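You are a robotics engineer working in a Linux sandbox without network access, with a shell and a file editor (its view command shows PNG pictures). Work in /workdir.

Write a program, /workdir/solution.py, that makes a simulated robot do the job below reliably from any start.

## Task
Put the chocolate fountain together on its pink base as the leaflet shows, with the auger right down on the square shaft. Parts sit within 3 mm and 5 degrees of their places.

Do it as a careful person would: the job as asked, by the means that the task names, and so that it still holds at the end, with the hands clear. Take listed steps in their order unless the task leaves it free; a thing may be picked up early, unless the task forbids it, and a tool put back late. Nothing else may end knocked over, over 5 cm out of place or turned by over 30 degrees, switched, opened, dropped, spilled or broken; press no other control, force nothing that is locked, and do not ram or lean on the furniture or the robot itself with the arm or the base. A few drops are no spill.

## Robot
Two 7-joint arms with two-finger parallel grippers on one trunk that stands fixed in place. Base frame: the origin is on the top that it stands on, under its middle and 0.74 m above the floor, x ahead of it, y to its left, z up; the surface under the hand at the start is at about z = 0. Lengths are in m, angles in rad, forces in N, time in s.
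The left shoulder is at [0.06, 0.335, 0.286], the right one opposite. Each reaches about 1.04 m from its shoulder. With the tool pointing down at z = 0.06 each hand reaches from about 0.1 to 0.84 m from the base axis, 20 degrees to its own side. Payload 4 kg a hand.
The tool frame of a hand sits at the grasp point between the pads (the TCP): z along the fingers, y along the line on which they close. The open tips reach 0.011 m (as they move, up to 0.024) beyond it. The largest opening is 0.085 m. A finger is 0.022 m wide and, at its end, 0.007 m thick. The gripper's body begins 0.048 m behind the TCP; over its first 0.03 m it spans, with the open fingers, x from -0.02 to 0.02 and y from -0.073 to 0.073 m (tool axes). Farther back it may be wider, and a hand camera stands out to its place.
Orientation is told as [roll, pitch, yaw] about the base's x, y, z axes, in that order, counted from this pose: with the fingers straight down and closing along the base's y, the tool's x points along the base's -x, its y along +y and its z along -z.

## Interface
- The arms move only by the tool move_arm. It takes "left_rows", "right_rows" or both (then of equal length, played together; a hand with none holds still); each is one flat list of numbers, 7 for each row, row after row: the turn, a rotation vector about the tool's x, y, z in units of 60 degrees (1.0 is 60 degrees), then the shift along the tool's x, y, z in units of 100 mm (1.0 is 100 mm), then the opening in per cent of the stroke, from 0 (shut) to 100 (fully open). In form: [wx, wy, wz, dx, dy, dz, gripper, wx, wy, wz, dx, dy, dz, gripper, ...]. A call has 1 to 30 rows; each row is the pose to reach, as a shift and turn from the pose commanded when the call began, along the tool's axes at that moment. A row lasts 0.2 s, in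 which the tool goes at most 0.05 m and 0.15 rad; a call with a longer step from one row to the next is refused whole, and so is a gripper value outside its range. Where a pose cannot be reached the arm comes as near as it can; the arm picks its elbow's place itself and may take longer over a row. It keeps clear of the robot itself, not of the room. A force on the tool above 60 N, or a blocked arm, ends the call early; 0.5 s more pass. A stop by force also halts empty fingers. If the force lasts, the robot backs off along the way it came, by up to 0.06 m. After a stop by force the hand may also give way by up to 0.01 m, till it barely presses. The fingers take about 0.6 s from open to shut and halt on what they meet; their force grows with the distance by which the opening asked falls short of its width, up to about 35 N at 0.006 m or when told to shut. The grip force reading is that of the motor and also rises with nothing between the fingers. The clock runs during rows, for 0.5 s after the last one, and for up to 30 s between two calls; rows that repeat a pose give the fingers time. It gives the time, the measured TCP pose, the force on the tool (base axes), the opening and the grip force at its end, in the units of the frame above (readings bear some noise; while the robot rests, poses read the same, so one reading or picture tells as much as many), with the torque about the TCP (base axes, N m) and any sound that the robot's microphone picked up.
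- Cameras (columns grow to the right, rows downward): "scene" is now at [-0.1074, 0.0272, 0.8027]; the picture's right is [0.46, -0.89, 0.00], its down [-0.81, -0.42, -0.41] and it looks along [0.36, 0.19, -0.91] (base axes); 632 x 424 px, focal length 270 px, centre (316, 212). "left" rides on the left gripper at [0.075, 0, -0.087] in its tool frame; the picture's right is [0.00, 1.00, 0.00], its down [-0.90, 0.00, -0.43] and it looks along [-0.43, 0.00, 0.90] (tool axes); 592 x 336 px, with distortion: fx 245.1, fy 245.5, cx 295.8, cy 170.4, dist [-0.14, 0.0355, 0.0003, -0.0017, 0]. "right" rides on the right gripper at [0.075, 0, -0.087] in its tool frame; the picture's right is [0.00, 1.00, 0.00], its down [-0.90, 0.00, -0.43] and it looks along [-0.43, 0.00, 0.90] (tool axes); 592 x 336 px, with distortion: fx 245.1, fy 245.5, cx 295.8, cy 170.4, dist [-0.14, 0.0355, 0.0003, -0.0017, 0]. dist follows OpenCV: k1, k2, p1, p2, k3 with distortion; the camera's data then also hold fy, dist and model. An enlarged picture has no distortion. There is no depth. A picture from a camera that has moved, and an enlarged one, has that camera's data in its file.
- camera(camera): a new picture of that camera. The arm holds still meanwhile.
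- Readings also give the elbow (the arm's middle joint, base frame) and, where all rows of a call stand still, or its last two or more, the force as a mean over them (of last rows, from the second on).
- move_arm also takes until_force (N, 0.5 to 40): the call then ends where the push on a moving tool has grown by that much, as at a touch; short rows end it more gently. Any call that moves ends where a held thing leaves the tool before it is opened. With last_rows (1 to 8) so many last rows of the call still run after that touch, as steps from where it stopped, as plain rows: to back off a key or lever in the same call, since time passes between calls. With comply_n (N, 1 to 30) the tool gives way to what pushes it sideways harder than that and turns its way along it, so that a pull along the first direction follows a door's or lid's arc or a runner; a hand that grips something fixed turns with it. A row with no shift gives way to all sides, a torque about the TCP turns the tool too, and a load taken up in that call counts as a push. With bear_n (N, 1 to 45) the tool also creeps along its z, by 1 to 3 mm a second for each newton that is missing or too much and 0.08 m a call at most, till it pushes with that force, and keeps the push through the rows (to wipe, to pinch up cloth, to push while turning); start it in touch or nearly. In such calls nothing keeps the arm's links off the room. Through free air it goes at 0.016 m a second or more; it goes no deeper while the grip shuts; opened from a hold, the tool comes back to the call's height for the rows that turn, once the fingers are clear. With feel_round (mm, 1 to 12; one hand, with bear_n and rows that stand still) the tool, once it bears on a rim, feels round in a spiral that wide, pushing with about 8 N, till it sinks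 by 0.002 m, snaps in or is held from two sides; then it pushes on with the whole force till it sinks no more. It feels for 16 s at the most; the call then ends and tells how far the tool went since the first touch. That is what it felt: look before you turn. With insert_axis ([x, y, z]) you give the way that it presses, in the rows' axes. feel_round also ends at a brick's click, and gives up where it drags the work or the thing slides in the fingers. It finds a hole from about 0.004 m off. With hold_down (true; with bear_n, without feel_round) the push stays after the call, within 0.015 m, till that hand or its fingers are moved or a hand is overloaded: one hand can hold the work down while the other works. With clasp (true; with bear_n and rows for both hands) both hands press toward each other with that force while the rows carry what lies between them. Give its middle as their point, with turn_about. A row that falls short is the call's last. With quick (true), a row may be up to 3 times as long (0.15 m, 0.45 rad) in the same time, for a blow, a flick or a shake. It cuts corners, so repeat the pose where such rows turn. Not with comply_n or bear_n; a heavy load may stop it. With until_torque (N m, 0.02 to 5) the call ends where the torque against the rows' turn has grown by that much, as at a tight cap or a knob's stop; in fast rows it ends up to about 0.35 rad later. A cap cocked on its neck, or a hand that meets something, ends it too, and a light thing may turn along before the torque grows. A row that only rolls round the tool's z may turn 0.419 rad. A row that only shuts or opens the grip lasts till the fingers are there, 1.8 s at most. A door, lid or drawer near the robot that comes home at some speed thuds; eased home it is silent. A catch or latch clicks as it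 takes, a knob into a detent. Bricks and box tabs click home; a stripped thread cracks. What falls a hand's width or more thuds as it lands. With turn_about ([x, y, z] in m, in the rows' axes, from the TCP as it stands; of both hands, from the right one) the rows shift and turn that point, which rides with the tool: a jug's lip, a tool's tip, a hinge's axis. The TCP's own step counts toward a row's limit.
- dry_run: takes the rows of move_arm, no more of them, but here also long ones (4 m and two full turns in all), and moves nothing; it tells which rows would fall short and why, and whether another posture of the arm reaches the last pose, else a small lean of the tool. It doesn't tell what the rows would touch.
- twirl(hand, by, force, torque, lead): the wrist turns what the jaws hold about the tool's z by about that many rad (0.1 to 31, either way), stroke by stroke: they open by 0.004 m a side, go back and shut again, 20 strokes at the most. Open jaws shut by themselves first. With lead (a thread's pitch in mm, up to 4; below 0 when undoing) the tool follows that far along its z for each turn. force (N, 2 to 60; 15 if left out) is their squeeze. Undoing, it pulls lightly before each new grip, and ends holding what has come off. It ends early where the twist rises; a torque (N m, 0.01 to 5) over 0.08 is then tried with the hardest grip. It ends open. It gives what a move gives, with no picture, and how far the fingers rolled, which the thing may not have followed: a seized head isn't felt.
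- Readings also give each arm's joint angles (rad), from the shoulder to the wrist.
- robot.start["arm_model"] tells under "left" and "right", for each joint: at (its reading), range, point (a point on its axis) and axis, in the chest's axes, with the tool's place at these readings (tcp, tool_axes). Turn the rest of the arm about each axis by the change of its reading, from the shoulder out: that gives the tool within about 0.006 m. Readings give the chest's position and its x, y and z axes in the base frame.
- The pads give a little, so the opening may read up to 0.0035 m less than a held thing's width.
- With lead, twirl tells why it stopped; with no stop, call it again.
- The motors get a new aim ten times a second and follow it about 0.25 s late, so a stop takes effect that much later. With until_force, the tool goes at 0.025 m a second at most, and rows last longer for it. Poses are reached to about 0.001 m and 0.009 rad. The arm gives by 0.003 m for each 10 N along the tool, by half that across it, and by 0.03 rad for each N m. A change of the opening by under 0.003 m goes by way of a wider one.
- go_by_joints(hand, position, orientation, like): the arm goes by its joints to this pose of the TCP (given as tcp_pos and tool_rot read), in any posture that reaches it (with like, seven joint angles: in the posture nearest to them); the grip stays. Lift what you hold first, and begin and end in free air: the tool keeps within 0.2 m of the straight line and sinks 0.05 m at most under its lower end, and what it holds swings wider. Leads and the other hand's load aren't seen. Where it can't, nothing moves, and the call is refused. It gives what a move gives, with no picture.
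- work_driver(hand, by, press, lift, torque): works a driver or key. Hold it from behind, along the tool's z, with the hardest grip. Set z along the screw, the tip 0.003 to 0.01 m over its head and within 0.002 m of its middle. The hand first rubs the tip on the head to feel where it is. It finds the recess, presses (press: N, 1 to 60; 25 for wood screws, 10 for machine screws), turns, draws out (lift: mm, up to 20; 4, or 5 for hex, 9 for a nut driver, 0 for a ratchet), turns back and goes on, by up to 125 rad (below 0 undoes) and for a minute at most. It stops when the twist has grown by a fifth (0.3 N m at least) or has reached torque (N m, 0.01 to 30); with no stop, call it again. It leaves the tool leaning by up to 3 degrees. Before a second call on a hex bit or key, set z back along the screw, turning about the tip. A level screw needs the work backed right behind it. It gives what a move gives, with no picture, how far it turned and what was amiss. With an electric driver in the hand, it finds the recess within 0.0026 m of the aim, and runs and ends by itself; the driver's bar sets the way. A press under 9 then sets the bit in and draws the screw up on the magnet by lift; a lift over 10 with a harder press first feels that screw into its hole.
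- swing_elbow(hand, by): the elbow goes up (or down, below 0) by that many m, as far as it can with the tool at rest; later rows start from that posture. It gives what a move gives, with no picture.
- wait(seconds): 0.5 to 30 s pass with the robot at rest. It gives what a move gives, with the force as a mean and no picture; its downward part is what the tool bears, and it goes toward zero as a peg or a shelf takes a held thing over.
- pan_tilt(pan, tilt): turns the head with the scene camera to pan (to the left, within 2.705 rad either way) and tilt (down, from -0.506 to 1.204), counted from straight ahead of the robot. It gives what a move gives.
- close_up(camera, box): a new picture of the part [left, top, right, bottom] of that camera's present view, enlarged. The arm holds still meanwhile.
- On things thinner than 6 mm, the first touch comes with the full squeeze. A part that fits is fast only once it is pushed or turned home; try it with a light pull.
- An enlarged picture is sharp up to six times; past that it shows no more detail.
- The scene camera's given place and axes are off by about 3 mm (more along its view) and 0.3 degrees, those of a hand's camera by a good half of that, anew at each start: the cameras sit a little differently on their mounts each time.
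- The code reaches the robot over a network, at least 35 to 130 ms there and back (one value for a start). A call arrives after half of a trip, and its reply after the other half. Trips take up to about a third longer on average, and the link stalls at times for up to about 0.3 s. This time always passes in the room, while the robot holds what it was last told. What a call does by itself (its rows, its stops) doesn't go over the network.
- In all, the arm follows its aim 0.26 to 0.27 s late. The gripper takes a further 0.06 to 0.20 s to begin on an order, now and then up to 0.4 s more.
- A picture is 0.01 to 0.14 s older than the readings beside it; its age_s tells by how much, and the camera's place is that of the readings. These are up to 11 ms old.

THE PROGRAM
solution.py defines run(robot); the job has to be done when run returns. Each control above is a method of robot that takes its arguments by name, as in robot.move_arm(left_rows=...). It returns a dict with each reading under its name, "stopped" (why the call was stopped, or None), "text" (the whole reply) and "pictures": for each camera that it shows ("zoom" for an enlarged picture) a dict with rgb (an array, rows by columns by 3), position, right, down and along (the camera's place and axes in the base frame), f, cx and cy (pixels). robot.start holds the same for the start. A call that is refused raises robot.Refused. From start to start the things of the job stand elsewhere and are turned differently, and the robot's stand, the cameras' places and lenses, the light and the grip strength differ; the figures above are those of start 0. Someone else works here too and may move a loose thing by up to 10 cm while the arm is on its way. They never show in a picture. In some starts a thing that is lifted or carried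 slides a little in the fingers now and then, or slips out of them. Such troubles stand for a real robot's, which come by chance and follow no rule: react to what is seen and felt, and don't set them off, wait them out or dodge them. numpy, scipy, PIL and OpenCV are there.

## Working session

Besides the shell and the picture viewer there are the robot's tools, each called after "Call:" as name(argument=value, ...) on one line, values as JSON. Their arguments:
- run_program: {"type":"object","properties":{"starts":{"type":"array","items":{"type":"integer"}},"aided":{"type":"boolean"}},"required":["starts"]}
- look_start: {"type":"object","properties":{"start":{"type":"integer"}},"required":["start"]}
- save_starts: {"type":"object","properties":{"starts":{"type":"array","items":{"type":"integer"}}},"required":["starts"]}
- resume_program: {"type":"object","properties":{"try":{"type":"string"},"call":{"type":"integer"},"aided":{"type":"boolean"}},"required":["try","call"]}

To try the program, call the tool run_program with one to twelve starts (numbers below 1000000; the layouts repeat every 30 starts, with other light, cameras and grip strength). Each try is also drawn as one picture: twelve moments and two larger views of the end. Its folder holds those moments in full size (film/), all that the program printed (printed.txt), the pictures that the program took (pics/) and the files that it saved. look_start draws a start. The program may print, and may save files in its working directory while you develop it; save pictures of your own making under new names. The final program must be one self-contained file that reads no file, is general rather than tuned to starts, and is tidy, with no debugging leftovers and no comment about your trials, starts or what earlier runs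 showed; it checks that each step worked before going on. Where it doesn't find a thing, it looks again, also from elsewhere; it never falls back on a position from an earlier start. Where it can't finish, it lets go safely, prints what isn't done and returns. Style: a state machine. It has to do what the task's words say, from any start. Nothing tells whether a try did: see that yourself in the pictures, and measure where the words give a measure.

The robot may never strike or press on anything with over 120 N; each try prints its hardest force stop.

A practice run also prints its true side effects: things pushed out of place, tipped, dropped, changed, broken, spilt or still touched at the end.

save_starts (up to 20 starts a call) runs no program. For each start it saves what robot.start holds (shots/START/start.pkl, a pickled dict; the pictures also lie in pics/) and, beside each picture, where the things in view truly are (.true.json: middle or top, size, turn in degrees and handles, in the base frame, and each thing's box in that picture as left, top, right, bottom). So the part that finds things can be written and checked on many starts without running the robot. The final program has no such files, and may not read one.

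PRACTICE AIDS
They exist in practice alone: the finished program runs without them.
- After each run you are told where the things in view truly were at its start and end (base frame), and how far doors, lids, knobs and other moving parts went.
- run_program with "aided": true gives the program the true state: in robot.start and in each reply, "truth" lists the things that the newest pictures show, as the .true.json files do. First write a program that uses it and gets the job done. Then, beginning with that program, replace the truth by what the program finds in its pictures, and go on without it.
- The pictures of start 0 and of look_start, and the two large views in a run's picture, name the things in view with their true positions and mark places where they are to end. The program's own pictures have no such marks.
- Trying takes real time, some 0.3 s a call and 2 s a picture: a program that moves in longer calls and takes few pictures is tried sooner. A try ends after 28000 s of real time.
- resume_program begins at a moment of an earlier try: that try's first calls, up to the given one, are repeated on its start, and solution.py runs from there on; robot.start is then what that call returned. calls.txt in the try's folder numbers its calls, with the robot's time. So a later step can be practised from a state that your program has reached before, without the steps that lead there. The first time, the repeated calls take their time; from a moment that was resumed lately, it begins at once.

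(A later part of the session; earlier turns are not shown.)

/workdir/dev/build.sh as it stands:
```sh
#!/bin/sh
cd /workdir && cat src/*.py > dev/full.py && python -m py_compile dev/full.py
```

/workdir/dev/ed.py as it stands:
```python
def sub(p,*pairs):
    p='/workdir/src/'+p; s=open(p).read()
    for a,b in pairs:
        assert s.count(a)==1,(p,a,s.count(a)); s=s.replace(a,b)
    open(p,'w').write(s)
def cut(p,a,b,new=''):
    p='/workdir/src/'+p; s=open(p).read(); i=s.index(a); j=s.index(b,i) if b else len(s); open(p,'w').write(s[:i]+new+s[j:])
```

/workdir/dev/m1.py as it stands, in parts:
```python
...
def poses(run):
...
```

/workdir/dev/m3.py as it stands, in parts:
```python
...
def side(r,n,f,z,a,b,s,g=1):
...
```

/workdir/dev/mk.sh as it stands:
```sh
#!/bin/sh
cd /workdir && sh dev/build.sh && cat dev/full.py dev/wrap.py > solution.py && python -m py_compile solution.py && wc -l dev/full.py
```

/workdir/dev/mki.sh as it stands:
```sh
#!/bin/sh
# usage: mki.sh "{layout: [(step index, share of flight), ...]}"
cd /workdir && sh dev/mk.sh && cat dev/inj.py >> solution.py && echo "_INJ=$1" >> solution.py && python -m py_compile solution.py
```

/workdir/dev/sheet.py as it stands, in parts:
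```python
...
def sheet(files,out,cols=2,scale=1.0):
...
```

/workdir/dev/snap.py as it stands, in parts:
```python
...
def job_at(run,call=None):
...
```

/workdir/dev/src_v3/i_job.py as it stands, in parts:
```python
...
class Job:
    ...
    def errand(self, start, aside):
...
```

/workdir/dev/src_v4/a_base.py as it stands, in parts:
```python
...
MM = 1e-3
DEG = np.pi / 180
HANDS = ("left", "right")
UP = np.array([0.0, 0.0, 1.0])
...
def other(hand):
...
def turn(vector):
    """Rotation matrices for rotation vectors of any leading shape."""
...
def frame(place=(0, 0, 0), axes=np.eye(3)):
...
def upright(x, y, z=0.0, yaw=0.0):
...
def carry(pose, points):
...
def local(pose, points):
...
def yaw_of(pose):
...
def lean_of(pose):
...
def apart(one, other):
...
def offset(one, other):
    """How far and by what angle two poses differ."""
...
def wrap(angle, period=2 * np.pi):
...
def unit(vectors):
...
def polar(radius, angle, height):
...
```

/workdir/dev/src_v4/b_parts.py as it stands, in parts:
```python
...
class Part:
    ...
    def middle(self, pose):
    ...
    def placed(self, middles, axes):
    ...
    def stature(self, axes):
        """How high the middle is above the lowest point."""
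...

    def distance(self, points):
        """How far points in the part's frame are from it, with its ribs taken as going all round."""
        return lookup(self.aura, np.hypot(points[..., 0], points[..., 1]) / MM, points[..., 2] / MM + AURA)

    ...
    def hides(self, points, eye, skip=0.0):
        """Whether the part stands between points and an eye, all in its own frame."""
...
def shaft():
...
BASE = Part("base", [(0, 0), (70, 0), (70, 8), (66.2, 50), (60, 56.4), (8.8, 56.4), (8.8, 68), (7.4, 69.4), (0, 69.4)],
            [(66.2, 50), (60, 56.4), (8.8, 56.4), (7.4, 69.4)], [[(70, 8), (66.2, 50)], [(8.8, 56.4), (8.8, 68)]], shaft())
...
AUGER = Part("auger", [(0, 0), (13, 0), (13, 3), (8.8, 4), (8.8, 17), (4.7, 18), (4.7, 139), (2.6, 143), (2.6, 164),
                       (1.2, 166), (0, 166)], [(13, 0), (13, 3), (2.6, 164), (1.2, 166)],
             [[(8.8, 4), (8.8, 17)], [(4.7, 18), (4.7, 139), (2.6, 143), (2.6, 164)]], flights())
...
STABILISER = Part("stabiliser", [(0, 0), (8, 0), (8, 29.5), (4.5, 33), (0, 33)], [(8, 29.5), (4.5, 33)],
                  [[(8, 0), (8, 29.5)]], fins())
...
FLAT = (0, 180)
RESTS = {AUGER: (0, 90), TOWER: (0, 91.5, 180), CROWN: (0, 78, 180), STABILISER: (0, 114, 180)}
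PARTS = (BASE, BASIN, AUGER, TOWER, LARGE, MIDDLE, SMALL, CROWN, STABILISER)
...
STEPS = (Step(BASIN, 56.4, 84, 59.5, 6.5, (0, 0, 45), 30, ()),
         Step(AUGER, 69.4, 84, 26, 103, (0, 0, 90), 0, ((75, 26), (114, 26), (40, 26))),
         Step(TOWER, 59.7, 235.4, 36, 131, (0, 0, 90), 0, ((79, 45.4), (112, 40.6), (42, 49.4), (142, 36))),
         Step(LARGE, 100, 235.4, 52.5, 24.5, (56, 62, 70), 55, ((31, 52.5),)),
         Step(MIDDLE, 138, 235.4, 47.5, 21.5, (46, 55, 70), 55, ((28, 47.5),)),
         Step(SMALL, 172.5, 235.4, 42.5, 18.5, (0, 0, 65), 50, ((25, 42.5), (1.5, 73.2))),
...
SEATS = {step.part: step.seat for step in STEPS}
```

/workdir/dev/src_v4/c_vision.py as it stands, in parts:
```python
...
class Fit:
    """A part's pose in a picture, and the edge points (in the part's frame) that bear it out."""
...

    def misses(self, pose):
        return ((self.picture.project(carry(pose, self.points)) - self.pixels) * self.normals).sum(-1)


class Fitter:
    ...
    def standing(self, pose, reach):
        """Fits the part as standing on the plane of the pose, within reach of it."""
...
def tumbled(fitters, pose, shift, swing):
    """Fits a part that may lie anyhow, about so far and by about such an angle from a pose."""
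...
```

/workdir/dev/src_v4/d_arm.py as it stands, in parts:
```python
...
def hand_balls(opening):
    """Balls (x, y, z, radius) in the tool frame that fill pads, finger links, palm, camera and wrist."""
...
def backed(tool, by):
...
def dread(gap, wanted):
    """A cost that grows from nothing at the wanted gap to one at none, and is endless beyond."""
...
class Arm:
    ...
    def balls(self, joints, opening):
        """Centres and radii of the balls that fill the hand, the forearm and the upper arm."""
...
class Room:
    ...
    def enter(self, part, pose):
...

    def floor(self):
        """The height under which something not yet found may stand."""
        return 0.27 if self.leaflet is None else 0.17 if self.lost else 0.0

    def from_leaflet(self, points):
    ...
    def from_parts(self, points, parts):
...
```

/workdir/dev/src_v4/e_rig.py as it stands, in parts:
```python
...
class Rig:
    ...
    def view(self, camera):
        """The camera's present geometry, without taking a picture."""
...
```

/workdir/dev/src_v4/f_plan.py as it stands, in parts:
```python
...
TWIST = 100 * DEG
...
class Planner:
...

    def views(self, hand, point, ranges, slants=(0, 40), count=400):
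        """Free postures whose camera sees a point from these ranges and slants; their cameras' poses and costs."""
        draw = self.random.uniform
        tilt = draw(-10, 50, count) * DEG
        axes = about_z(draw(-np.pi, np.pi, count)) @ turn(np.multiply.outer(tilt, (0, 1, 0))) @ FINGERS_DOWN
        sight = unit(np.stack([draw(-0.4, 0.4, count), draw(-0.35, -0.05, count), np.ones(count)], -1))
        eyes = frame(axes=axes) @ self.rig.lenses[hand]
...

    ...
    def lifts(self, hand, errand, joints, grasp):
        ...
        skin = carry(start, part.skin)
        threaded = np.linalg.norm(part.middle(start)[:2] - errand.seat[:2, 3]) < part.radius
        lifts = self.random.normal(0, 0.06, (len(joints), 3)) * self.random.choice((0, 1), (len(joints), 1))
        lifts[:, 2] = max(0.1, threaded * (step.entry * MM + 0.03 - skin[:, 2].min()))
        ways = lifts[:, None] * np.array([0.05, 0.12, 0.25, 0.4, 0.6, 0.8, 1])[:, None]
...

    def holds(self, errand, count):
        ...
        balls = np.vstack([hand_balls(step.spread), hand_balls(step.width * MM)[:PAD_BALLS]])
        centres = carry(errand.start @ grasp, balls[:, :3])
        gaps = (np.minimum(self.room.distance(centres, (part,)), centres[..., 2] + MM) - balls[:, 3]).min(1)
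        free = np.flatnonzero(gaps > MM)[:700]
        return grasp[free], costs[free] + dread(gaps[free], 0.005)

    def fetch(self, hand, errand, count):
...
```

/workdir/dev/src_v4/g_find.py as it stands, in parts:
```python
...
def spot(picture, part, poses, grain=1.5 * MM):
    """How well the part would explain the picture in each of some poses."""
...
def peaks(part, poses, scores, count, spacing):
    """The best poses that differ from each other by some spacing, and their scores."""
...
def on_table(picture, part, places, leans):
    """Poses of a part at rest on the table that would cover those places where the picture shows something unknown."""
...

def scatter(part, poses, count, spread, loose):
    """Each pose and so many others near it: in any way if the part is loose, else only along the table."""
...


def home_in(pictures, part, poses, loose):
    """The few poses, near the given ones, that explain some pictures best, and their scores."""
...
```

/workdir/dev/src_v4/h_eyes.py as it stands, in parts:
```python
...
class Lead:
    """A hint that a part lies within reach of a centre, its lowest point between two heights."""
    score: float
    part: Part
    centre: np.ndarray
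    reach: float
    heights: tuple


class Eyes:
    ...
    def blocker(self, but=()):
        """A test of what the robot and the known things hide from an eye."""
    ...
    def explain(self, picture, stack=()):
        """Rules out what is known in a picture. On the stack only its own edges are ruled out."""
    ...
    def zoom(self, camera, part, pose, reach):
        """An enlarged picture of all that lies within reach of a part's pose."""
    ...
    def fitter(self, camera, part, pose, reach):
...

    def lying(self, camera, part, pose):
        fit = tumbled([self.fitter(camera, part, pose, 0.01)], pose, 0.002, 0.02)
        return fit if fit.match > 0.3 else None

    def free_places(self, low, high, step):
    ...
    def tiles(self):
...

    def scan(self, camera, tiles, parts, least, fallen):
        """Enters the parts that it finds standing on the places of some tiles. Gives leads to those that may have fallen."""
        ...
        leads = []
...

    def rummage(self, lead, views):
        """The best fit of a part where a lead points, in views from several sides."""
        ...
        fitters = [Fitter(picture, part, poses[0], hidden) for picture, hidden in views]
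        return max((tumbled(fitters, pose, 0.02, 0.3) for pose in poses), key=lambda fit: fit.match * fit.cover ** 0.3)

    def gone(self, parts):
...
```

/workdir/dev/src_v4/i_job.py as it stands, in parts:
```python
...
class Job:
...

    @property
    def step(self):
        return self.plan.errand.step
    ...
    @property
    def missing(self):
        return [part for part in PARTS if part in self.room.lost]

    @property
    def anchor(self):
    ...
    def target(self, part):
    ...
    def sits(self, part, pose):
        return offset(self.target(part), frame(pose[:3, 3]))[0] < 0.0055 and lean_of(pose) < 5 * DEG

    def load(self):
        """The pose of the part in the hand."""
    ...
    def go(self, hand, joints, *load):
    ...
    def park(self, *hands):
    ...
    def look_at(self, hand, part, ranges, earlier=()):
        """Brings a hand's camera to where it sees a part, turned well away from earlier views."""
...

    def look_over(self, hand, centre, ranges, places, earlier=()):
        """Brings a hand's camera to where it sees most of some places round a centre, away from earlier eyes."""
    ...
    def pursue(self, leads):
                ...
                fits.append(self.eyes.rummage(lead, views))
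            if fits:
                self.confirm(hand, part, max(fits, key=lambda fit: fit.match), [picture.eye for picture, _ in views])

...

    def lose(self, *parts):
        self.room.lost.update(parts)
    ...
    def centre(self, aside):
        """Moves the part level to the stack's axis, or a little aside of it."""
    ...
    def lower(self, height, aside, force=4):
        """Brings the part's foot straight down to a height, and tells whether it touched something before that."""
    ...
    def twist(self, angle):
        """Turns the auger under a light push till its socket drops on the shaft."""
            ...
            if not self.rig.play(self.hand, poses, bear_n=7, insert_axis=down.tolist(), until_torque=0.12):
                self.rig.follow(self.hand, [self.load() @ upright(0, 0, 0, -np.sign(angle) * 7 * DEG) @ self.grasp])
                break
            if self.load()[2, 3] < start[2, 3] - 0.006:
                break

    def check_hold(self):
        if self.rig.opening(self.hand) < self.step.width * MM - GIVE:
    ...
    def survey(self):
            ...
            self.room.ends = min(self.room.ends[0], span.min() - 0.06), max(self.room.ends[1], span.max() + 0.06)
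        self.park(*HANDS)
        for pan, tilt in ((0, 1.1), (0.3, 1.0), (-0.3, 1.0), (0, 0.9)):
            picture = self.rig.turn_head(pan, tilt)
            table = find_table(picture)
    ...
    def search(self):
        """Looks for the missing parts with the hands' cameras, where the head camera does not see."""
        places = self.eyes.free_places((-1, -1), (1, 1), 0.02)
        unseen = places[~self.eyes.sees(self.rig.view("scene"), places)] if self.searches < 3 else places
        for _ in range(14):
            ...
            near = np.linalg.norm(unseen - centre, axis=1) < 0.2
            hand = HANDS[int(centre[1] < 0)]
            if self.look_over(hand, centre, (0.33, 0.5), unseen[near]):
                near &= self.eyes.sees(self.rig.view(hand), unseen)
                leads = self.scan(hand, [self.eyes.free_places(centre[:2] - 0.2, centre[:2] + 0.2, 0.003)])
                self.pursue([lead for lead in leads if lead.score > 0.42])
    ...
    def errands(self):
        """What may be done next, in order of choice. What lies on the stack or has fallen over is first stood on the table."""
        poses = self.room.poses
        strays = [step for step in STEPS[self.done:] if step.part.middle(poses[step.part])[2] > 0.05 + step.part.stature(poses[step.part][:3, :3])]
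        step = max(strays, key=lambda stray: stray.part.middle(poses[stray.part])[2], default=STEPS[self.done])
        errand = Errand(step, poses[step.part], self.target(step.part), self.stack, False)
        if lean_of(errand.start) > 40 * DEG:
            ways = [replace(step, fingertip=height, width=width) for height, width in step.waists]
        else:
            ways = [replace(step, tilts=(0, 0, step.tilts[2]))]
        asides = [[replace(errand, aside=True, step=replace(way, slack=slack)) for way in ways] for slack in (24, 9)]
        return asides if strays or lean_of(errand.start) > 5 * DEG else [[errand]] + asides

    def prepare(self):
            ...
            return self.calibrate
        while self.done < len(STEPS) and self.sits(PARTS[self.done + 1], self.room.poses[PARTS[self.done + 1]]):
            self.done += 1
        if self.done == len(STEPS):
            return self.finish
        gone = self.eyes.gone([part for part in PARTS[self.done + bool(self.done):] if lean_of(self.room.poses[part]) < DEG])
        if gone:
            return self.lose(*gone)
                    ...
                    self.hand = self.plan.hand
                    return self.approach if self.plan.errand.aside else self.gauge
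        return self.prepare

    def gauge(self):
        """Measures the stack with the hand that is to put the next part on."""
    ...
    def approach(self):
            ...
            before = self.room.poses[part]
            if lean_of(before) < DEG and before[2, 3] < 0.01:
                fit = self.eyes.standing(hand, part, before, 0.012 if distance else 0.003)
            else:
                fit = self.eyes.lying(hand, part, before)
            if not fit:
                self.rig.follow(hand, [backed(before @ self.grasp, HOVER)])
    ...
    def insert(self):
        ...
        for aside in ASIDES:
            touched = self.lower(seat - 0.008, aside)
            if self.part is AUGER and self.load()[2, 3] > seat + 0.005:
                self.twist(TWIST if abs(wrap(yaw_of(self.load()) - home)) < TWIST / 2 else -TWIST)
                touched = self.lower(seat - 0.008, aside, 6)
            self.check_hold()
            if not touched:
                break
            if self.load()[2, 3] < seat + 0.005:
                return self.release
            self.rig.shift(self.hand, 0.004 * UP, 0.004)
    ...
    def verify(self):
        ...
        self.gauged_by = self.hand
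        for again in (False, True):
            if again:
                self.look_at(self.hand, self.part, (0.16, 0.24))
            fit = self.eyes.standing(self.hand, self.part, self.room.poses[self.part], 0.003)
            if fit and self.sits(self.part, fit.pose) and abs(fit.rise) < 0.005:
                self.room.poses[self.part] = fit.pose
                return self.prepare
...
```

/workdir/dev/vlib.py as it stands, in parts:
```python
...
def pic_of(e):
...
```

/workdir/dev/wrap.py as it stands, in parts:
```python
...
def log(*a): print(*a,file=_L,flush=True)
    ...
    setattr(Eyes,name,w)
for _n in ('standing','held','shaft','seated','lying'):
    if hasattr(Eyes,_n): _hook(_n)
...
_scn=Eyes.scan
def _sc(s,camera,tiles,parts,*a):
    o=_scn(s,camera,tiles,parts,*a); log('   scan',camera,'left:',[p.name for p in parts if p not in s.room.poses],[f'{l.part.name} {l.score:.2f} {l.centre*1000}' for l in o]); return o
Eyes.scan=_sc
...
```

```bash
cd /workdir; cat > dev/st2.py <<'E'
import glob,re,sys,collections,numpy as np
D=collections.defaultdict(list)
for r in sys.argv[1:]:
  for f in sorted(glob.glob(f'/workdir/runs/{r}_*/log.txt')):
    st=None
    for l in open(f):
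        if l.startswith('#'): st=l.split()[3]
        m=re.match(r'\s+\[\d+\] (standing) (\w+) ([a-z ]+?) m([\d.]+) c([\d.]+).*?\[([^\]]*)\].*?(?:T\[([^\]]*)\] z(\S+) y\S+ l(\d+))?$',l.rstrip())
        if m and st in ('find','search'):
            p=np.array(m[6].split(),float); ok=m[7] and np.linalg.norm(p[:2]-np.array(m[7].split(','),float)[:2])<12 and int(m[9])<5
            D[m[3],'scene' if m[2]=='scene' else 'hand',bool(ok)].append((float(m[4]),float(m[5])))
for k in sorted(D):
    v=sorted(D[k],reverse=not k[2]); print(k,len(v),' '.join(f'{a:.2f}/{b:.1f}' for a,b in v[:7]),'... med',v[len(v)//2][0])
E
python dev/st2.py 026 027 028
```

```text
('auger', 'hand', False) 12 0.48/1.0 0.47/0.9 0.46/0.9 0.43/0.9 0.41/0.8 0.40/0.3 0.39/0.9 ... med 0.39
('auger', 'hand', True) 4 0.61/1.0 0.62/1.0 0.63/1.0 0.71/1.0 ... med 0.63
('auger', 'scene', False) 5 0.55/1.0 0.46/1.0 0.44/1.0 0.38/1.0 0.37/1.0 ... med 0.44
('auger', 'scene', True) 24 0.38/1.0 0.44/0.6 0.45/1.0 0.46/1.0 0.46/1.0 0.46/1.0 0.47/1.0 ... med 0.52
('base', 'scene', True) 25 0.49/1.0 0.63/1.0 0.68/1.0 0.69/1.0 0.71/1.0 0.72/1.0 0.72/1.0 ... med 0.74
('basin', 'scene', True) 30 0.42/1.0 0.50/1.0 0.65/1.0 0.70/0.7 0.73/0.7 0.75/1.0 0.76/1.0 ... med 0.8
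('crown', 'hand', True) 2 0.51/1.0 0.96/1.0 ... med 0.96
('crown', 'scene', False) 2 0.44/1.0 0.43/0.5 ... med 0.43
('crown', 'scene', True) 23 0.47/1.0 0.48/1.0 0.53/1.0 0.53/1.0 0.54/1.0 0.54/1.0 0.55/1.0 ... med 0.58
('large tier', 'scene', True) 26 0.44/1.0 0.50/0.9 0.55/1.0 0.55/1.0 0.56/1.0 0.60/1.0 0.64/1.0 ... med 0.71
('middle tier', 'hand', True) 1 0.87/1.0 ... med 0.87
('middle tier', 'scene', True) 26 0.61/1.0 0.62/1.0 0.64/1.0 0.64/1.0 0.67/1.0 0.69/1.0 0.69/1.0 ... med 0.72
('small tier', 'scene', True) 29 0.57/1.0 0.65/1.0 0.67/1.0 0.68/1.0 0.69/0.9 0.69/0.9 0.69/1.0 ... med 0.73
('stabiliser', 'hand', True) 1 0.83/1.0 ... med 0.83
('stabiliser', 'scene', True) 27 0.61/1.0 0.61/1.0 0.62/1.0 0.63/1.0 0.64/1.0 0.64/1.0 0.64/1.0 ... med 0.68
('tower', 'hand', True) 7 0.48/1.0 0.50/1.0 0.53/1.0 0.54/1.0 0.59/1.0 0.65/1.0 0.72/1.0 ... med 0.54
('tower', 'scene', False) 2 0.62/1.0 0.56/1.0 ... med 0.56
('tower', 'scene', True) 19 0.41/1.0 0.44/1.0 0.46/1.0 0.46/1.0 0.46/1.0 0.49/1.0 0.49/1.0 ... med 0.53
```

```bash
cd /workdir; sed -n '/INJECT/,/insert tower/p' runs/027_start6/log.txt | cut -c1-210 | head -70
```

```text
   INJECT tower 32 54 [441.02 239.75  70.59] y-141 l0.1
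#425 t794 cpu203 recover tower left
   [77] standing scene basin m0.79 c0.89 r0.49 dz0.3 [277.78 146.44  56.44] y-19 l0.0 T[277, 145, 74] z56 y70 l0
   [78] standing scene auger m0.53 c1.00 r0.56 dz0.3 [276.17 145.84  69.44] y-64 l0.0 T[276, 145, 152] z69 y-63 l0
#433 t804 cpu207 find tower left
   [79] standing scene tower NONE m0.12 c0.89 r0.00 dz0.0 [219.73 219.24   2.78] y158 l0.0 T[309, 259, 26] z-8 y82 l90
   scan scene left: ['tower'] ['tower 0.36 [  64.98 -289.93   77.5 ]', 'tower 0.42 [310.31 259.9   24.26]']
   [80, 81, 82] rummage tower lead 0.45 [277.29 145.33  78.19] m0.20 c0.79 mid [320.05 226.66 108.86] l137 T[309, 259, 26] z-8 y82 l90
   [83, 84, 85] rummage tower lead 0.45 [277.29 145.33  78.19] m0.19 c0.82 mid [320.32 227.87 107.37] l50 T[309, 259, 26] z-8 y82 l90
   [86, 87, 88] rummage tower lead 0.45 [277.29 145.33  78.19] m0.19 c0.81 mid [320.47 228.21 106.4 ] l51 T[309, 259, 26] z-8 y82 l90
   [89, 90] rummage tower lead 0.42 [310.31 259.9   24.26] m0.56 c1.00 mid [310.33 260.6   29.82] l95 T[309, 259, 26] z-8 y82 l90
#455 t894 cpu298 prepare tower left
   plan tower ASIDE at142 slack24 right cost 2.26 tilt 87
#456 t894 cpu323 approach tower right
   [91] lying right tower m0.69 c0.72 r0.00 dz0.0 [386.4  250.42  35.03] y92 l94.2 T[309, 259, 26] z-8 y82 l90
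   [92] lying right tower m0.67 c0.70 r0.00 dz0.0 [385.86 249.95  33.36] y92 l93.5 T[309, 259, 26] z-8 y82 l90
   #467 move_arm right t952 F[-0.9  0.3  0.2] M[-0.07 -0.02 -0.06] o60.2 [385.1  253.16  47.5 ] y93 l93.6 ["stopped in row 6 (right hand): TOUCH"]
#468 t953 cpu324 prepare tower right
   plan tower ASIDE at142 slack24 right cost 2.70 tilt 84
#469 t953 cpu352 approach tower right
   [93] lying right tower m0.67 c0.72 r0.00 dz0.0 [386.24 250.47  34.26] y92 l94.0 T[309, 259, 26] z-8 y82 l90
   [94] lying right tower m0.68 c0.70 r0.00 dz0.0 [386.21 250.37  33.29] y92 l93.5 T[309, 259, 26] z-8 y82 l90
   #477 move_arm right t993 F[ 1.1 -0.3 -0.4] M[0.   0.01 0.  ] o60.2 [385.33 254.25  48.59] y93 l94.0 ["stopped in row 6 (right hand): TOUCH"]
#478 t994 cpu353 prepare tower right
   plan tower ASIDE at142 slack24 right cost 3.21 tilt 87
#479 t994 cpu379 approach tower right
   [95] lying right tower m0.66 c0.72 r0.00 dz0.0 [386.62 250.38  34.68] y92 l93.9 T[309, 259, 26] z-8 y82 l90
   [96] lying right tower m0.70 c0.70 r0.00 dz0.0 [386.22 250.11  33.17] y92 l93.3 T[309, 259, 26] z-8 y82 l90
   #487 move_arm right t1033 F[-0.4  0.9 -0.3] M[-0.02 -0.01 -0.04] o60.2 [385.03 253.69  47.76] y93 l93.6 ["stopped in row 7 (right hand): TOUCH"]
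#488 t1034 cpu379 prepare tower right
   plan tower ASIDE at142 slack24 right cost 2.55 tilt 82
#489 t1034 cpu406 approach tower right
   [97] lying right tower m0.67 c0.73 r0.00 dz0.0 [386.16 250.78  34.18] y93 l94.2 T[309, 259, 26] z-8 y82 l90
   [98] lying right tower m0.70 c0.71 r0.00 dz0.0 [386.07 250.41  33.36] y92 l93.8 T[309, 259, 26] z-8 y82 l90
   #497 move_arm right t1073 F[-0.6  0.8 -1. ] M[ 0.   -0.04  0.  ] o60.2 [385.83 250.27  34.87] y93 l93.8 ["stopped in row 7 (right hand): TOUCH"]
#497 t1073 cpu406 take tower right
   #498 move_arm right t1075 F[-0.9 -0.6 -0.3] M[-0.04 -0.01  0.02] o36.0 [387.1  251.11  33.48] y92 l93.8 
#498 t1075 cpu406 remove tower right
   [99] held right tower SLIDESEARCH m0.49 c0.68 r0.00 dz1.0 [385.6  251.84 135.17] y93 l93.9 T[308, 260, 125] z91 y81 l90
   nominal [410.73 399.38  50.06] y10 l0.2 mid [410.52 399.31 127.56] T[409, 404, 129] z49 y-61 l4 o36.0
#503 t1094 cpu413 set_down tower right
   [100] held right tower SLIDESEARCH m0.54 c0.68 r0.00 dz1.6 [411.2  397.57  51.09] y10 l0.2 T[409, 404, 129] z49 y-61 l4
   #505 move_arm right t1098 F[-0.4  0.5 -2.1] M[-0.07  0.    0.02] o36.0 [411.88 398.69  14.99] y10 l0.2 
   #506 move_arm right t1102 F[-0.8 -0.2 -0.1] M[-0.09 -0.03 -0.03] o36.0 [411.   398.29   1.39] y10 l0.2 ["stopped in row 15 (right hand): TOUCH"]
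   #507 move_arm right t1103 F[-0.4  0.4  0.6] M[0.   0.01 0.01] o60.4 [411.07 398.29   1.39] y10 l0.2 
   #508 move_arm right t1105 F[-0.4  0.   0.4] M[ 0.01 -0.01  0.04] o60.4 [427.14 309.8   12.69] y10 l0.2 
   [101] standing right tower m0.53 c0.74 r0.00 dz0.8 [408.5  408.45   0.84] y0 l0.0 T[407, 411, 78] z0 y-61 l0
#509 t1105 cpu416 prepare tower right
   plan tower  at131 slack30 left cost 2.34 tilt 0
#510 t1105 cpu420 gauge tower left
   [102] standing left basin m0.81 c0.67 r0.54 dz0.8 [277.55 145.18  56.45] y-20 l0.0 T[277, 144, 74] z56 y70 l0
#517 t1129 cpu423 approach tower left
   [103] standing left tower m0.62 c1.00 r0.37 dz-1.9 [408.3  412.77   0.8 ] y18 l0.0 T[407, 411, 78] z0 y-61 l0
   [104] standing left tower m0.66 c1.00 r0.30 dz-1.0 [408.23 412.69   0.77] y24 l0.0 T[407, 411, 78] z0 y-61 l0
#524 t1152 cpu427 take tower left
   [105] standing scene basin m0.78 c0.88 r0.55 dz0.3 [277.62 145.4   56.45] y-19 l0.0 T[277, 144, 74] z56 y70 l0
   #526 move_arm left t1155 F[-0.5 -0.3  0.2] M[-0.02 -0.01  0.  ] o35.6 [407.85 413.21   0.97] y24 l0.1 
#526 t1155 cpu429 bring tower left
   nominal [276.73 145.52 249.58] y-67 l0.4 mid [276.17 145.6  327.07] T[274, 146, 326] z249 y-152 l0 o35.6
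#528 t1166 cpu431 align tower left
   [106] held left tower SLIDESEARCH m0.45 c0.94 r0.30 dz-1.4 [276.61 147.52 249.54] y-20 l0.4 T[274, 146, 326] z249 y-152 l0
   [107] standing scene basin m0.81 c0.88 r0.52 dz0.2 [277.62 145.34  56.45] y-19 l0.0 T[277, 144, 74] z56 y70 l0
#530 t1166 cpu436 insert tower left
```

```bash
cd /workdir/dev; sh build.sh; cat > q1.py <<'E'
from snap import *
j,L=job_at('027_start6',456)
p=j.plan; print(p.hand,p.errand.step.fingertip); 
e=L['pics'][92]; tool=e['pose']@p.grasp
print(tool); print({k.name:v[:3,3].round(3) for k,v in j.room.poses.items()})
for d in (0.014,0):
    b=hand_balls(p.errand.step.spread); c=carry(backed(tool,d),b[:,:3])
    print(d,'table',(c[:,2]-b[:,3]).min(),{k.name:round(float((k.distance(local(v,c))-b[:,3]).min()),3) for k,v in j.room.poses.items()})
ims=[pic_of(L['pics'][k]).rgb[:,:,::-1].copy() for k in (91,92,89,90)]
sheet(ims,'/workdir/pics/a.png',2)
E
python q1.py
```

```text
right 142
[[ 0.986 -0.136  0.097  0.244]
 [-0.119 -0.98  -0.16   0.271]
 [ 0.117  0.146 -0.982  0.042]
 [ 0.     0.     0.     1.   ]]
{'basin': array([0.277, 0.146, 0.056]), 'stabiliser': array([ 0.249, -0.324,  0.   ]), 'small tier': array([ 0.351, -0.215,  0.   ]), 'middle tier': array([ 0.084, -0.165,  0.   ]), 'large tier': array([ 0.276, -0.043,  0.   ]), 'base': array([ 0.277,  0.145, -0.   ]), 'auger': array([0.277, 0.145, 0.069]), 'crown': array([0.13 , 0.571, 0.   ]), 'tower': array([0.387, 0.25 , 0.036])}
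0.014 table 0.031189429251443586 {'basin': -0.001, 'stabiliser': 0.127, 'small tier': 0.127, 'middle tier': 0.127, 'large tier': 0.127, 'base': 0.024, 'auger': 0.07, 'crown': 0.121, 'tower': 0.013}
0 table 0.017437259465679047 {'basin': 0.002, 'stabiliser': 0.124, 'small tier': 0.124, 'middle tier': 0.125, 'large tier': 0.124, 'base': 0.021, 'auger': 0.067, 'crown': 0.117, 'tower': 0.009}
```

View /workdir/pics/a.png

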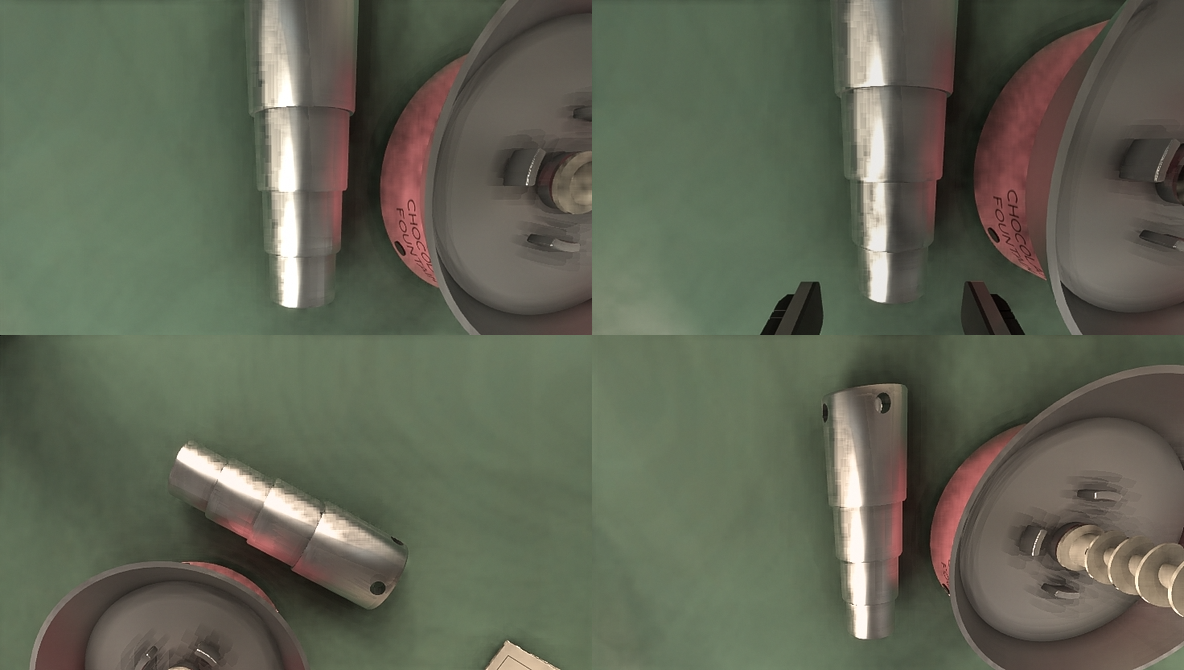

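```bash
cd /workdir; grep -E "standing scene (tower m0.(62|56)|auger m0.(55|46|44) c1.00|crown m0.44)" runs/02[6-8]*/log.txt | cut -c1-190
```

```text
runs/027_start1/log.txt:   [7] standing scene tower m0.56 c1.00 r0.35 dz1.8 [411.6  517.78   0.07] y-51 l0.0 T[406, 506, 78] z0 y-5 l0
runs/027_start1/log.txt:   [8] standing scene auger m0.44 c1.00 r0.42 dz0.1 [346.79 554.46   0.  ] y-99 l0.0 T[343, 543, 83] z0 y-92 l0
runs/027_start11/log.txt:   [7] standing scene auger m0.55 c1.00 r0.52 dz-0.1 [ 329.12 -362.59   -0.  ] y93 l0.0 T[325, -364, 83] z0 y107 l0
runs/027_start12/log.txt:   [39] standing scene auger m0.55 c1.00 r0.57 dz0.2 [ 241.27 -105.62   69.41] y-91 l0.0 T[243, -105, 152] z69 y-90 l0
runs/027_start4/log.txt:   [6] standing scene auger m0.55 c1.00 r0.62 dz0.2 [267.7  429.6    0.01] y-119 l0.0 T[275, 430, 83] z0 y-55 l0
runs/027_start6/log.txt:   [6] standing scene auger m0.46 c1.00 r0.45 dz0.1 [224.73 452.4    0.  ] y-73 l0.0 T[224, 454, 83] z0 y-72 l0
runs/027_start9/log.txt:   [8] standing scene tower m0.62 c1.00 r0.44 dz-2.8 [214.02 340.56  -0.08] y62 l0.0 T[217, 341, 78] z0 y45 l0
runs/028_start15/log.txt:   [36] standing scene auger m0.46 c1.00 r0.46 dz0.3 [251.21 212.56  69.41] y-152 l0.0 T[252, 213, 152] z69 y-165 l0
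runs/028_start16/log.txt:   [2] standing scene crown m0.44 c1.00 r0.00 dz3.0 [ 305.81 -308.45    0.08] y107 l0.0 T[300, -297, 14] z0 y115 l0
runs/028_start16/log.txt:   [6] standing scene tower m0.62 c1.00 r0.47 dz0.0 [ 486.51 -340.96    0.  ] y95 l0.0 T[478, -329, 78] z0 y138 l0
runs/028_start16/log.txt:   [8] standing scene auger m0.55 c1.00 r0.56 dz0.1 [ 394.9  -378.32    0.  ] y106 l0.0 T[388, -367, 83] z0 y114 l0
runs/028_start19/log.txt:   [8] standing scene auger m0.46 c1.00 r0.44 dz0.1 [258.37 465.97   0.  ] y-127 l0.0 T[263, 467, 83] z0 y-88 l0
runs/028_start19/log.txt:   [41] standing scene auger m0.46 c1.00 r0.58 dz-0.1 [ 529.21 -258.     -0.  ] y105 l0.0 T[549, -266, 83] z0 y-124 l0
runs/028_start35/log.txt:   [6] standing scene auger m0.46 c1.00 r0.53 dz0.1 [286.15 286.13   0.  ] y-141 l0.0 T[290, 288, 83] z0 y-93 l0
```

```bash
cd /workdir/dev; cat > e1.py <<'E'
from ed import sub, cut
sub('b_parts.py',('TOWER: (0, 91.5, 180)','TOWER: (0, 90, 180)'),
("""    def distance(self, points):
        \"\"\"How far points in""","""    def lowest(self, pose):
        return self.middle(pose)[2] - self.stature(pose[:3, :3])

    def distance(self, points):
        \"\"\"How far points in"""))
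sub('d_arm.py',
("""        return 0.27 if self.leaflet is None else 0.17 if self.lost else 0.0
""","""        return 0.27 if self.leaflet is None else max((part.height + 0.005 for part in self.lost), default=0.0)

    def clashes(self, part, pose):
        \"\"\"Whether a part in this pose would be where a known one is.\"\"\"
        core = carry(pose, UP * np.linspace(0.2, 0.8, 4)[:, None] * part.height)
        return self.from_parts(core, self.poses).min() < part.radius - 0.01 or any(
            np.linalg.norm(part.middle(pose) - known.middle(place)) < 0.8 * known.radius for known, place in self.poses.items())
"""))
sub('f_plan.py',
("""    def views(self, hand, point, ranges, slants=(0, 40), count=400):""","""    def views(self, hand, point, ranges, slants=(0, 40), count=600):"""),
("""        threaded = np.linalg.norm(part.middle(start)[:2] - errand.seat[:2, 3]) < part.radius
        lifts = self.random.normal(0, 0.06, (len(joints), 3)) * self.random.choice((0, 1), (len(joints), 1))
""","""        threaded = np.linalg.norm(part.middle(start)[:2] - errand.seat[:2, 3]) < 0.02
        lifts = self.random.normal(0, 0.06, (len(joints), 3)) * self.random.choice((0, not threaded), (len(joints), 1))
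"""),
("""        centres = carry(errand.start @ grasp, balls[:, :3])
        gaps = (np.minimum(self.room.distance(centres, (part,)), centres[..., 2] + MM) - balls[:, 3]).min(1)
        free = np.flatnonzero(gaps > MM)[:700]
        return grasp[free], costs[free] + dread(gaps[free], 0.005)
""","""        for back in (0, 0.012, 0.024, 0.04):
            centres = carry(backed(errand.start @ grasp, back), balls[:, :3])
            things, table = ((gaps - balls[:, 3]).min(1) for gaps in (self.room.distance(centres, (part,)), centres[..., 2]))
            costs = costs + dread(things - MM, 0.01) + dread(table, 0.005)
            free = np.flatnonzero(np.isfinite(costs))[:700]
            grasp, costs = grasp[free], costs[free]
        return grasp, costs
"""))
sub('g_find.py',
("""def scatter(part,""","""def settled(part, pose):
    \"\"\"The pose at rest on the table if the given one is nearly that, else the given one.\"\"\"
    changes = np.array(RESTS.get(part, FLAT)) * DEG - lean_of(pose)
    change = changes[abs(changes).argmin()]
    if abs(change) > 6 * DEG or part.lowest(pose) > 0.006:
        return pose
    axes = turn(unit(np.cross(UP, pose[:3, 2])) * change) @ pose[:3, :3]
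    return part.placed(np.append(part.middle(pose)[:2], part.stature(axes)), axes)


def scatter(part,"""))
sub('h_eyes.py',
("""    \"\"\"A hint that a part lies within reach of a centre, its lowest point between two heights.\"\"\"
    score: float
    part: Part
    centre: np.ndarray
    reach: float
    heights: tuple
""","""    \"\"\"A hint that a part lies within reach of a centre, its lowest point between two heights, or stands in a pose.\"\"\"
    score: float
    part: Part
    centre: np.ndarray
    reach: float = 0.04
    heights: tuple = (0, 0.005)
    pose: np.ndarray = None
"""),
("""    def lying(self, camera, part, pose):
        fit = tumbled([self.fitter(camera, part, pose, 0.01)], pose, 0.002, 0.02)
        return fit if fit.match > 0.3 else None
""","""    def refit(self, camera, part, pose, reach):
        \"\"\"Fits a loose part afresh, whether it stands on the table or lies anyhow.\"\"\"
        if lean_of(pose) < DEG and pose[2, 3] < 0.01:
            return self.standing(camera, part, pose, reach)
        fit = tumbled([self.fitter(camera, part, pose, 0.01)], pose, 0.002, 0.02)
        return fit if fit.worth() > 0.3 else None
"""))
cut('h_eyes.py','    def scan(self','    def rummage(','''    def scan(self, camera, tiles, fallen):
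        """Enters the missing parts that it clearly sees standing on some tiles, and gives leads to the others."""
        room, guesses, views, leads = self.room, [], [], []
        for places in filter(len, tiles):
            picture = self.rig.zoom(camera, np.vstack([places, places + AUGER.height * UP]))
            views.append((picture, places))
            for part in room.missing():
                poses = on_table(picture, part, places, (0,))
                poses = poses[~self.blocker()(part.middle(poses), picture.eye)]
                guesses += [(score, part, pose) for pose, score in zip(*peaks(part, poses, spot(picture, part, poses), 3, 0.025))]
        for score, part, pose in sorted(guesses, key=lambda guess: -guess[0]):
            doubts = [lead for lead in leads if lead.part is part or apart(lead.pose, pose) < 0.02]
            if score > 0.3 and part in room.lost and len(doubts) < 2 and not room.clashes(part, pose):
                fit = self.standing(camera, part, pose, 0.015 if part is STABILISER else 0.006)
                if fit and fit.match > 0.6:
                    room.enter(part, fit.pose)
                elif fit:
                    leads.append(Lead(1 + fit.match, part, part.middle(fit.pose), pose=fit.pose))
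        for picture, places in views if fallen else ():
            self.explain(picture)
            for part in room.missing():
                poses, scores = home_in([picture], part, on_table(picture, part, places, RESTS.get(part, FLAT)), False)
                leads += [Lead(score, part, part.middle(pose)) for pose, score in zip(poses[:1], scores) if score > 0.33]
        return leads

''')
sub('h_eyes.py',("""        return max((tumbled(fitters, pose, 0.02, 0.3) for pose in poses), key=lambda fit: fit.match * fit.cover ** 0.3)
""","""        fits = [tumbled(fitters, pose, 0.02, 0.3) for pose in poses]
        return max(fits, key=lambda fit: fit.worth() * (part.lowest(fit.pose) > -0.012))
"""))
sub('c_vision.py',("""    def misses(self, pose):""","""    def worth(self):
        \"\"\"The match, discounted where little of the part is in view.\"\"\"
        return self.match * min(1.0, self.cover / 0.6) ** 0.5

    def misses(self, pose):"""))
sub('d_arm.py',("""    def floor(self):""","""    def missing(self):
        return [part for part in PARTS if part in self.lost]

    def floor(self):"""))
E
python e1.py; grep -n "lying\|missing" /workdir/src/i_job.py
```

```text
33:    def missing(self):
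91:        return self.eyes.scan(camera, tiles, self.missing, 0.55 if self.upset and self.searches < 3 else 0.0, self.upset)
95:        for lead in sorted(leads, key=lambda lead: -lead.score)[:3 * len(self.missing)]:
99:                if part in self.missing and self.look_over(hand, lead.centre, np.add((0.16, 0.24), lead.reach), ring,
111:            fit = self.eyes.lying(hand, part, fit.pose)
203:        """Looks for the missing parts with the head camera."""
207:            raise GiveUp("not found: " + ", ".join(part.name for part in self.missing))
208:        for part in self.missing:
213:            leads += [Lead(0.45, part, self.room.poses[BASE][:3, 3] + UP * np.mean(heights), 0.1, heights) for part in self.missing]
215:        return self.search if self.missing else self.prepare
218:        """Looks for the missing parts with the hands' cameras, where the head camera does not see."""
222:            if not self.missing or len(unseen) < 3:
232:        self.upset |= bool(self.missing)
233:        return self.find if self.missing else self.prepare
313:                fit = self.eyes.lying(hand, part, before)
```

```bash
cd /workdir/dev; cat > e2.py <<'E'
from ed import sub, cut
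cut('i_job.py','    @property\n    def missing','    @property\n    def anchor')
cut('i_job.py','    def look_over(','    def lose(','''    def look_over(self, centre, nearest, places, earlier=()):
        """Brings a camera to where it sees most of some places round a centre, away from earlier eyes. Gives its hand."""
        for hand in HANDS if centre[1] > 0 else HANDS[::-1]:
            self.park(other(hand))
            joints, eyes, costs = self.planner.views(hand, centre, (nearest, nearest + 0.2), (0, 50))
            sights = eyes[:, :3, 3] - centre
            costs += 10 * np.linalg.norm(sights, axis=1)
            if earlier:
                costs -= 4 * np.arccos(np.clip(unit(sights) @ unit(earlier - centre).T, 0.5, 1).max(1))
            best = np.argsort(costs)[:40]
            costs[best] -= [6 * np.mean(~self.room.hides(places, centre + sights[index])) for index in best]
            if any(self.go(hand, joints[index]) for index in np.argsort(costs)[:3]):
                return hand
        return None

    def pursue(self, leads):
        """Follows the best leads with the hands' cameras, and enters the parts that it finds."""
        for lead in sorted(leads, key=lambda lead: -lead.score)[:4 * len(self.room.lost)]:
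            if lead.part in self.room.lost and lead.pose is None:
                self.examine(lead)
            elif lead.part in self.room.lost and not self.room.clashes(lead.part, lead.pose):
                self.confirm(lead.part, lead.pose)

    def examine(self, lead):
        """Looks from three sides for a part that may lie anyhow."""
        part, views, eyes, fits = lead.part, [], [], []
        ring = lead.centre + polar(lead.reach + 0.6 * part.size, np.arange(12) * np.pi / 6, np.resize((-0.6, 0.6), 12) * part.size)
        while len(views) < 3 and (hand := self.look_over(lead.centre, 0.16 + lead.reach, ring, eyes)):
            views.append((self.eyes.explain(self.rig.zoom(hand, ring), self.stack), self.eyes.blocker()))
            eyes.append(views[-1][0].eye)
        while len(views) > 1 and len(fits) < 3 and not any(fit.worth() > 0.47 for fit in fits):
            fits.append(self.eyes.rummage(lead, views))
        best = max(fits, key=Fit.worth, default=None)
        if best and best.worth() > 0.47:
            self.room.enter(part, settled(part, best.pose))
        elif best and best.worth() > 0.25:
            self.confirm(part, settled(part, best.pose), eyes)

    def confirm(self, part, pose, earlier=()):
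        """Enters a part where it seems to be, if it is seen there from yet another side."""
        hand = self.look_over(part.middle(pose), 0.2, carry(pose, part.skin), earlier)
        fit = hand and self.eyes.refit(hand, part, pose, 0.025)
        if fit and fit.worth() > 0.38:
            self.room.enter(part, settled(part, fit.pose))

''')
sub('i_job.py',
("""        return offset(self.target(part), frame(pose[:3, 3]))[0] < 0.0055 and lean_of(pose) < 5 * DEG
""","""        seat = self.target(part)
        return apart(seat, pose) < 0.005 and -0.012 < pose[2, 3] - seat[2, 3] < 0.005 and lean_of(pose) < 5 * DEG
"""),
("""part.name for part in self.missing))
        for part in self.missing:
            self.room.poses.pop(part, None)
        leads = self.scan("scene", self.eyes.tiles())
""","""part.name for part in self.room.missing()))
        for part in self.room.lost:
            self.room.poses.pop(part, None)
        leads = self.eyes.scan("scene", self.eyes.tiles(), self.upset)
"""),
("""            leads += [Lead(0.45, part, self.room.poses[BASE][:3, 3] + UP * np.mean(heights), 0.1, heights) for part in self.missing]
        self.pursue(leads)
        return self.search if self.missing else self.prepare
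""","""            centre = self.room.poses[BASE][:3, 3] + UP * np.mean(heights)
            leads += [Lead(0.39, part, centre, 0.1, heights) for part in self.room.missing()]
        self.pursue(leads)
        return self.search if self.room.lost else self.prepare
"""),
("""        places = self.eyes.free_places((-1, -1), (1, 1), 0.02)
""","""        self.park(*HANDS)
        places = self.eyes.free_places((-1, -1), (1, 1), 0.02)
"""),
("if not self.missing or len(unseen) < 3:","if not self.room.lost or len(unseen) < 3:"),
("""            hand = HANDS[int(centre[1] < 0)]
            if self.look_over(hand, centre, (0.33, 0.5), unseen[near]):
""","""            if hand := self.look_over(centre, 0.36, unseen[near]):
"""),
("""leads = self.scan(hand, [self.eyes.free_places(centre[:2] - 0.2, centre[:2] + 0.2, 0.003)])""",
"""leads = self.eyes.scan(hand, [self.eyes.free_places(centre[:2] - 0.2, centre[:2] + 0.2, 0.003)], self.upset)"""),
("""        self.upset |= bool(self.missing)
        return self.find if self.missing else self.prepare""","""        self.upset |= bool(self.room.lost)
        return self.find if self.room.lost else self.prepare"""),
("""            if lean_of(before) < DEG and before[2, 3] < 0.01:
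                fit = self.eyes.standing(hand, part, before, 0.012 if distance else 0.003)
            else:
                fit = self.eyes.lying(hand, part, before)
""","""            fit = self.eyes.refit(hand, part, before, 0.012 if distance else 0.003)
"""),
("""        while self.done < len(STEPS) and self.sits(PARTS[self.done + 1], self.room.poses[PARTS[self.done + 1]]):
            self.done += 1
        if self.done == len(STEPS):
            return self.finish
        gone = self.eyes.gone([part for part in PARTS[self.done + bool(self.done):] if lean_of(self.room.poses[part]) < DEG])
""","""        poses = self.room.poses
        for part in PARTS[self.done + 1:]:
            if not self.sits(part, poses[part]):
                break
            poses[part] = upright(*poses[part][:2, 3], SEATS[part] * MM, yaw_of(poses[part]))
            self.done += 1
        else:
            return self.finish
        gone = self.eyes.gone([part for part in PARTS[self.done + bool(self.done):] if lean_of(poses[part]) < DEG])
"""),
("""                    return self.approach if self.plan.errand.aside else self.gauge
        return self.prepare
""","""                    return self.approach if self.plan.errand.aside else self.gauge
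        self.upset = True
        return self.lose(*(part for part in PARTS[self.done + 1:] if apart(poses[part], errands[0].start) < 0.12))
"""),
("""        \"\"\"Turns the auger under a light push till its socket drops on the shaft.\"\"\"""","""        \"\"\"Turns the auger under a light push, and tells whether its socket has dropped on the shaft or caught it.\"\"\""""),
("""* 7 * DEG) @ self.grasp])
                break
            if self.load()[2, 3] < start[2, 3] - 0.006:
                break
""","""* 7 * DEG) @ self.grasp])
                return True
            if self.load()[2, 3] < start[2, 3] - 0.006:
                return True
        return False
"""),
("""            touched = self.lower(seat - 0.008, aside)
            if self.part is AUGER and self.load()[2, 3] > seat + 0.005:
                self.twist(TWIST if abs(wrap(yaw_of(self.load()) - home)) < TWIST / 2 else -TWIST)
                touched = self.lower(seat - 0.008, aside, 6)
""","""            touched, caught = self.lower(seat - 0.008, aside), False
            if self.part is AUGER and self.load()[2, 3] > seat + 0.005:
                caught = self.twist(TWIST if abs(wrap(yaw_of(self.load()) - home)) < TWIST / 2 else -TWIST)
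                touched = self.lower(seat - 0.008, aside, 6)
"""),
("""            if self.load()[2, 3] < seat + 0.005:
                return self.release""","""            if self.load()[2, 3] < seat + (0.018 if caught else 0.005):
                return self.release"""),
("""        for again in (False, True):
            if again:
                self.look_at(self.hand, self.part, (0.16, 0.24))
            fit = self.eyes.standing(self.hand, self.part, self.room.poses[self.part], 0.003)
            if fit and self.sits(self.part, fit.pose) and abs(fit.rise) < 0.005:
""","""        for least in (0.5, 0.0):
            if not least:
                self.look_at(self.hand, self.part, (0.16, 0.24))
            fit = self.eyes.standing(self.hand, self.part, self.room.poses[self.part], 0.003)
            if fit and fit.match > least and self.sits(self.part, fit.pose) and abs(fit.rise) < 0.005:
"""))
E
python e2.py; cd ..; python - <<'E'
s=open('dev/wrap.py').read()
s=s.replace("for _n in ('standing','held','shaft','seated','lying'):","for _n in ('standing','held','refit'):")
s=s.replace("        if fits:\n            part,f=fits[-1][0]","        if fits and not (name=='refit' and fits[0][1].rise):\n            part,f=fits[-1][0]")
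s=s.replace("""def _sc(s,camera,tiles,parts,*a):
    o=_scn(s,camera,tiles,parts,*a); log('   scan',camera,'left:',[p.name for p in parts if p not in s.room.poses]""","""def _sc(s,camera,tiles,*a):
    o=_scn(s,camera,tiles,*a); log('   scan',camera,'left:',[p.name for p in s.room.missing()]""")
s=s.replace("fits and not (name=='refit' and fits[0][1].rise)","fits and not (name=='refit' and lean_of(a[2])<DEG and a[2][2,3]<.01)")
open('dev/wrap.py','w').write(s)
E
sh dev/mk.sh; grep -n "aug" runs/028_start1[3-9]/log.txt | grep -A0 "insert auger" | head -3; for f in runs/02[78]*/log.txt; do sed -n '/insert auger/,/release auger/p' $f | grep -E "TOUCH|torque" | head -4 | sed -E 's/.*o[0-9.]+ \[[^]]* ([0-9.]+) *\] y(\S+) .*(TOUCH|torque).*/\1 y\2 \3;/' | tr '\n' ' '; echo; done
```

```text
2021 dev/full.py
runs/028_start13/log.txt:97:#138 t358 cpu155 insert auger right
--
runs/028_start14/log.txt:99:#145 t394 cpu150 insert auger right
81.3 y-73 TOUCH; 69.29 y-29 torque; 69.3 y-35 TOUCH; 
83.04 y-174 TOUCH; 72.55 y-157 torque; 72.44 y-163 TOUCH; 
69.61 y-98 TOUCH; 
80.89 y56 TOUCH; 69.04 y103 torque; 68.85 y96 TOUCH; 
81.97 y-139 TOUCH; 69.44 y-89 TOUCH; 
80.41 y142 TOUCH; 69.41 y169 torque; 69.48 y163 TOUCH; 
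87.54 y136 TOUCH; 84.3 y-124 TOUCH; 84.29 y-124 TOUCH; 72.45 y165 torque; 
81.23 y-68 TOUCH; 69.67 y-22 torque; 69.37 y-29 TOUCH; 

81.35 y-118 TOUCH; 69.81 y-82 torque; 69.82 y-88 TOUCH; 

81. y-56 TOUCH; 68.72 y-14 torque; 68.73 y-21 TOUCH; 
80.42 y-102 TOUCH; 68.54 y-62 torque; 68.54 y-69 TOUCH; 
79.94 y-128 TOUCH; 69.24 y-106 torque; 69.14 y-113 TOUCH; 
79.8 y155 TOUCH; 68.6 y-178 torque; 68.6 y175 TOUCH; 
83.73 y141 TOUCH; 72.93 y161 torque; 73.03 y154 TOUCH; 
80.83 y62 TOUCH; 68.85 y112 TOUCH; 
81.37 y-94 TOUCH; 69.17 y-44 TOUCH; 
77.98 y-88 TOUCH; 77.98 y-86 torque; 78.18 y-92 TOUCH; 77.98 y-92 TOUCH; 

80.61 y-177 TOUCH; 69.21 y-147 torque; 69.31 y-154 TOUCH; 
69.19 y68 TOUCH; 
101.84 y102 TOUCH; 102.06 y102 TOUCH; 101.54 y120 torque; 101.83 y113 TOUCH; 
79.88 y-8 TOUCH; 69.21 y12 torque; 69.07 y6 TOUCH; 
```

```bash
cd /workdir; sh dev/mki.sh "{5: [(1, .3)], 6: [(1,.5)]}"
```

```text
2021 dev/full.py
```

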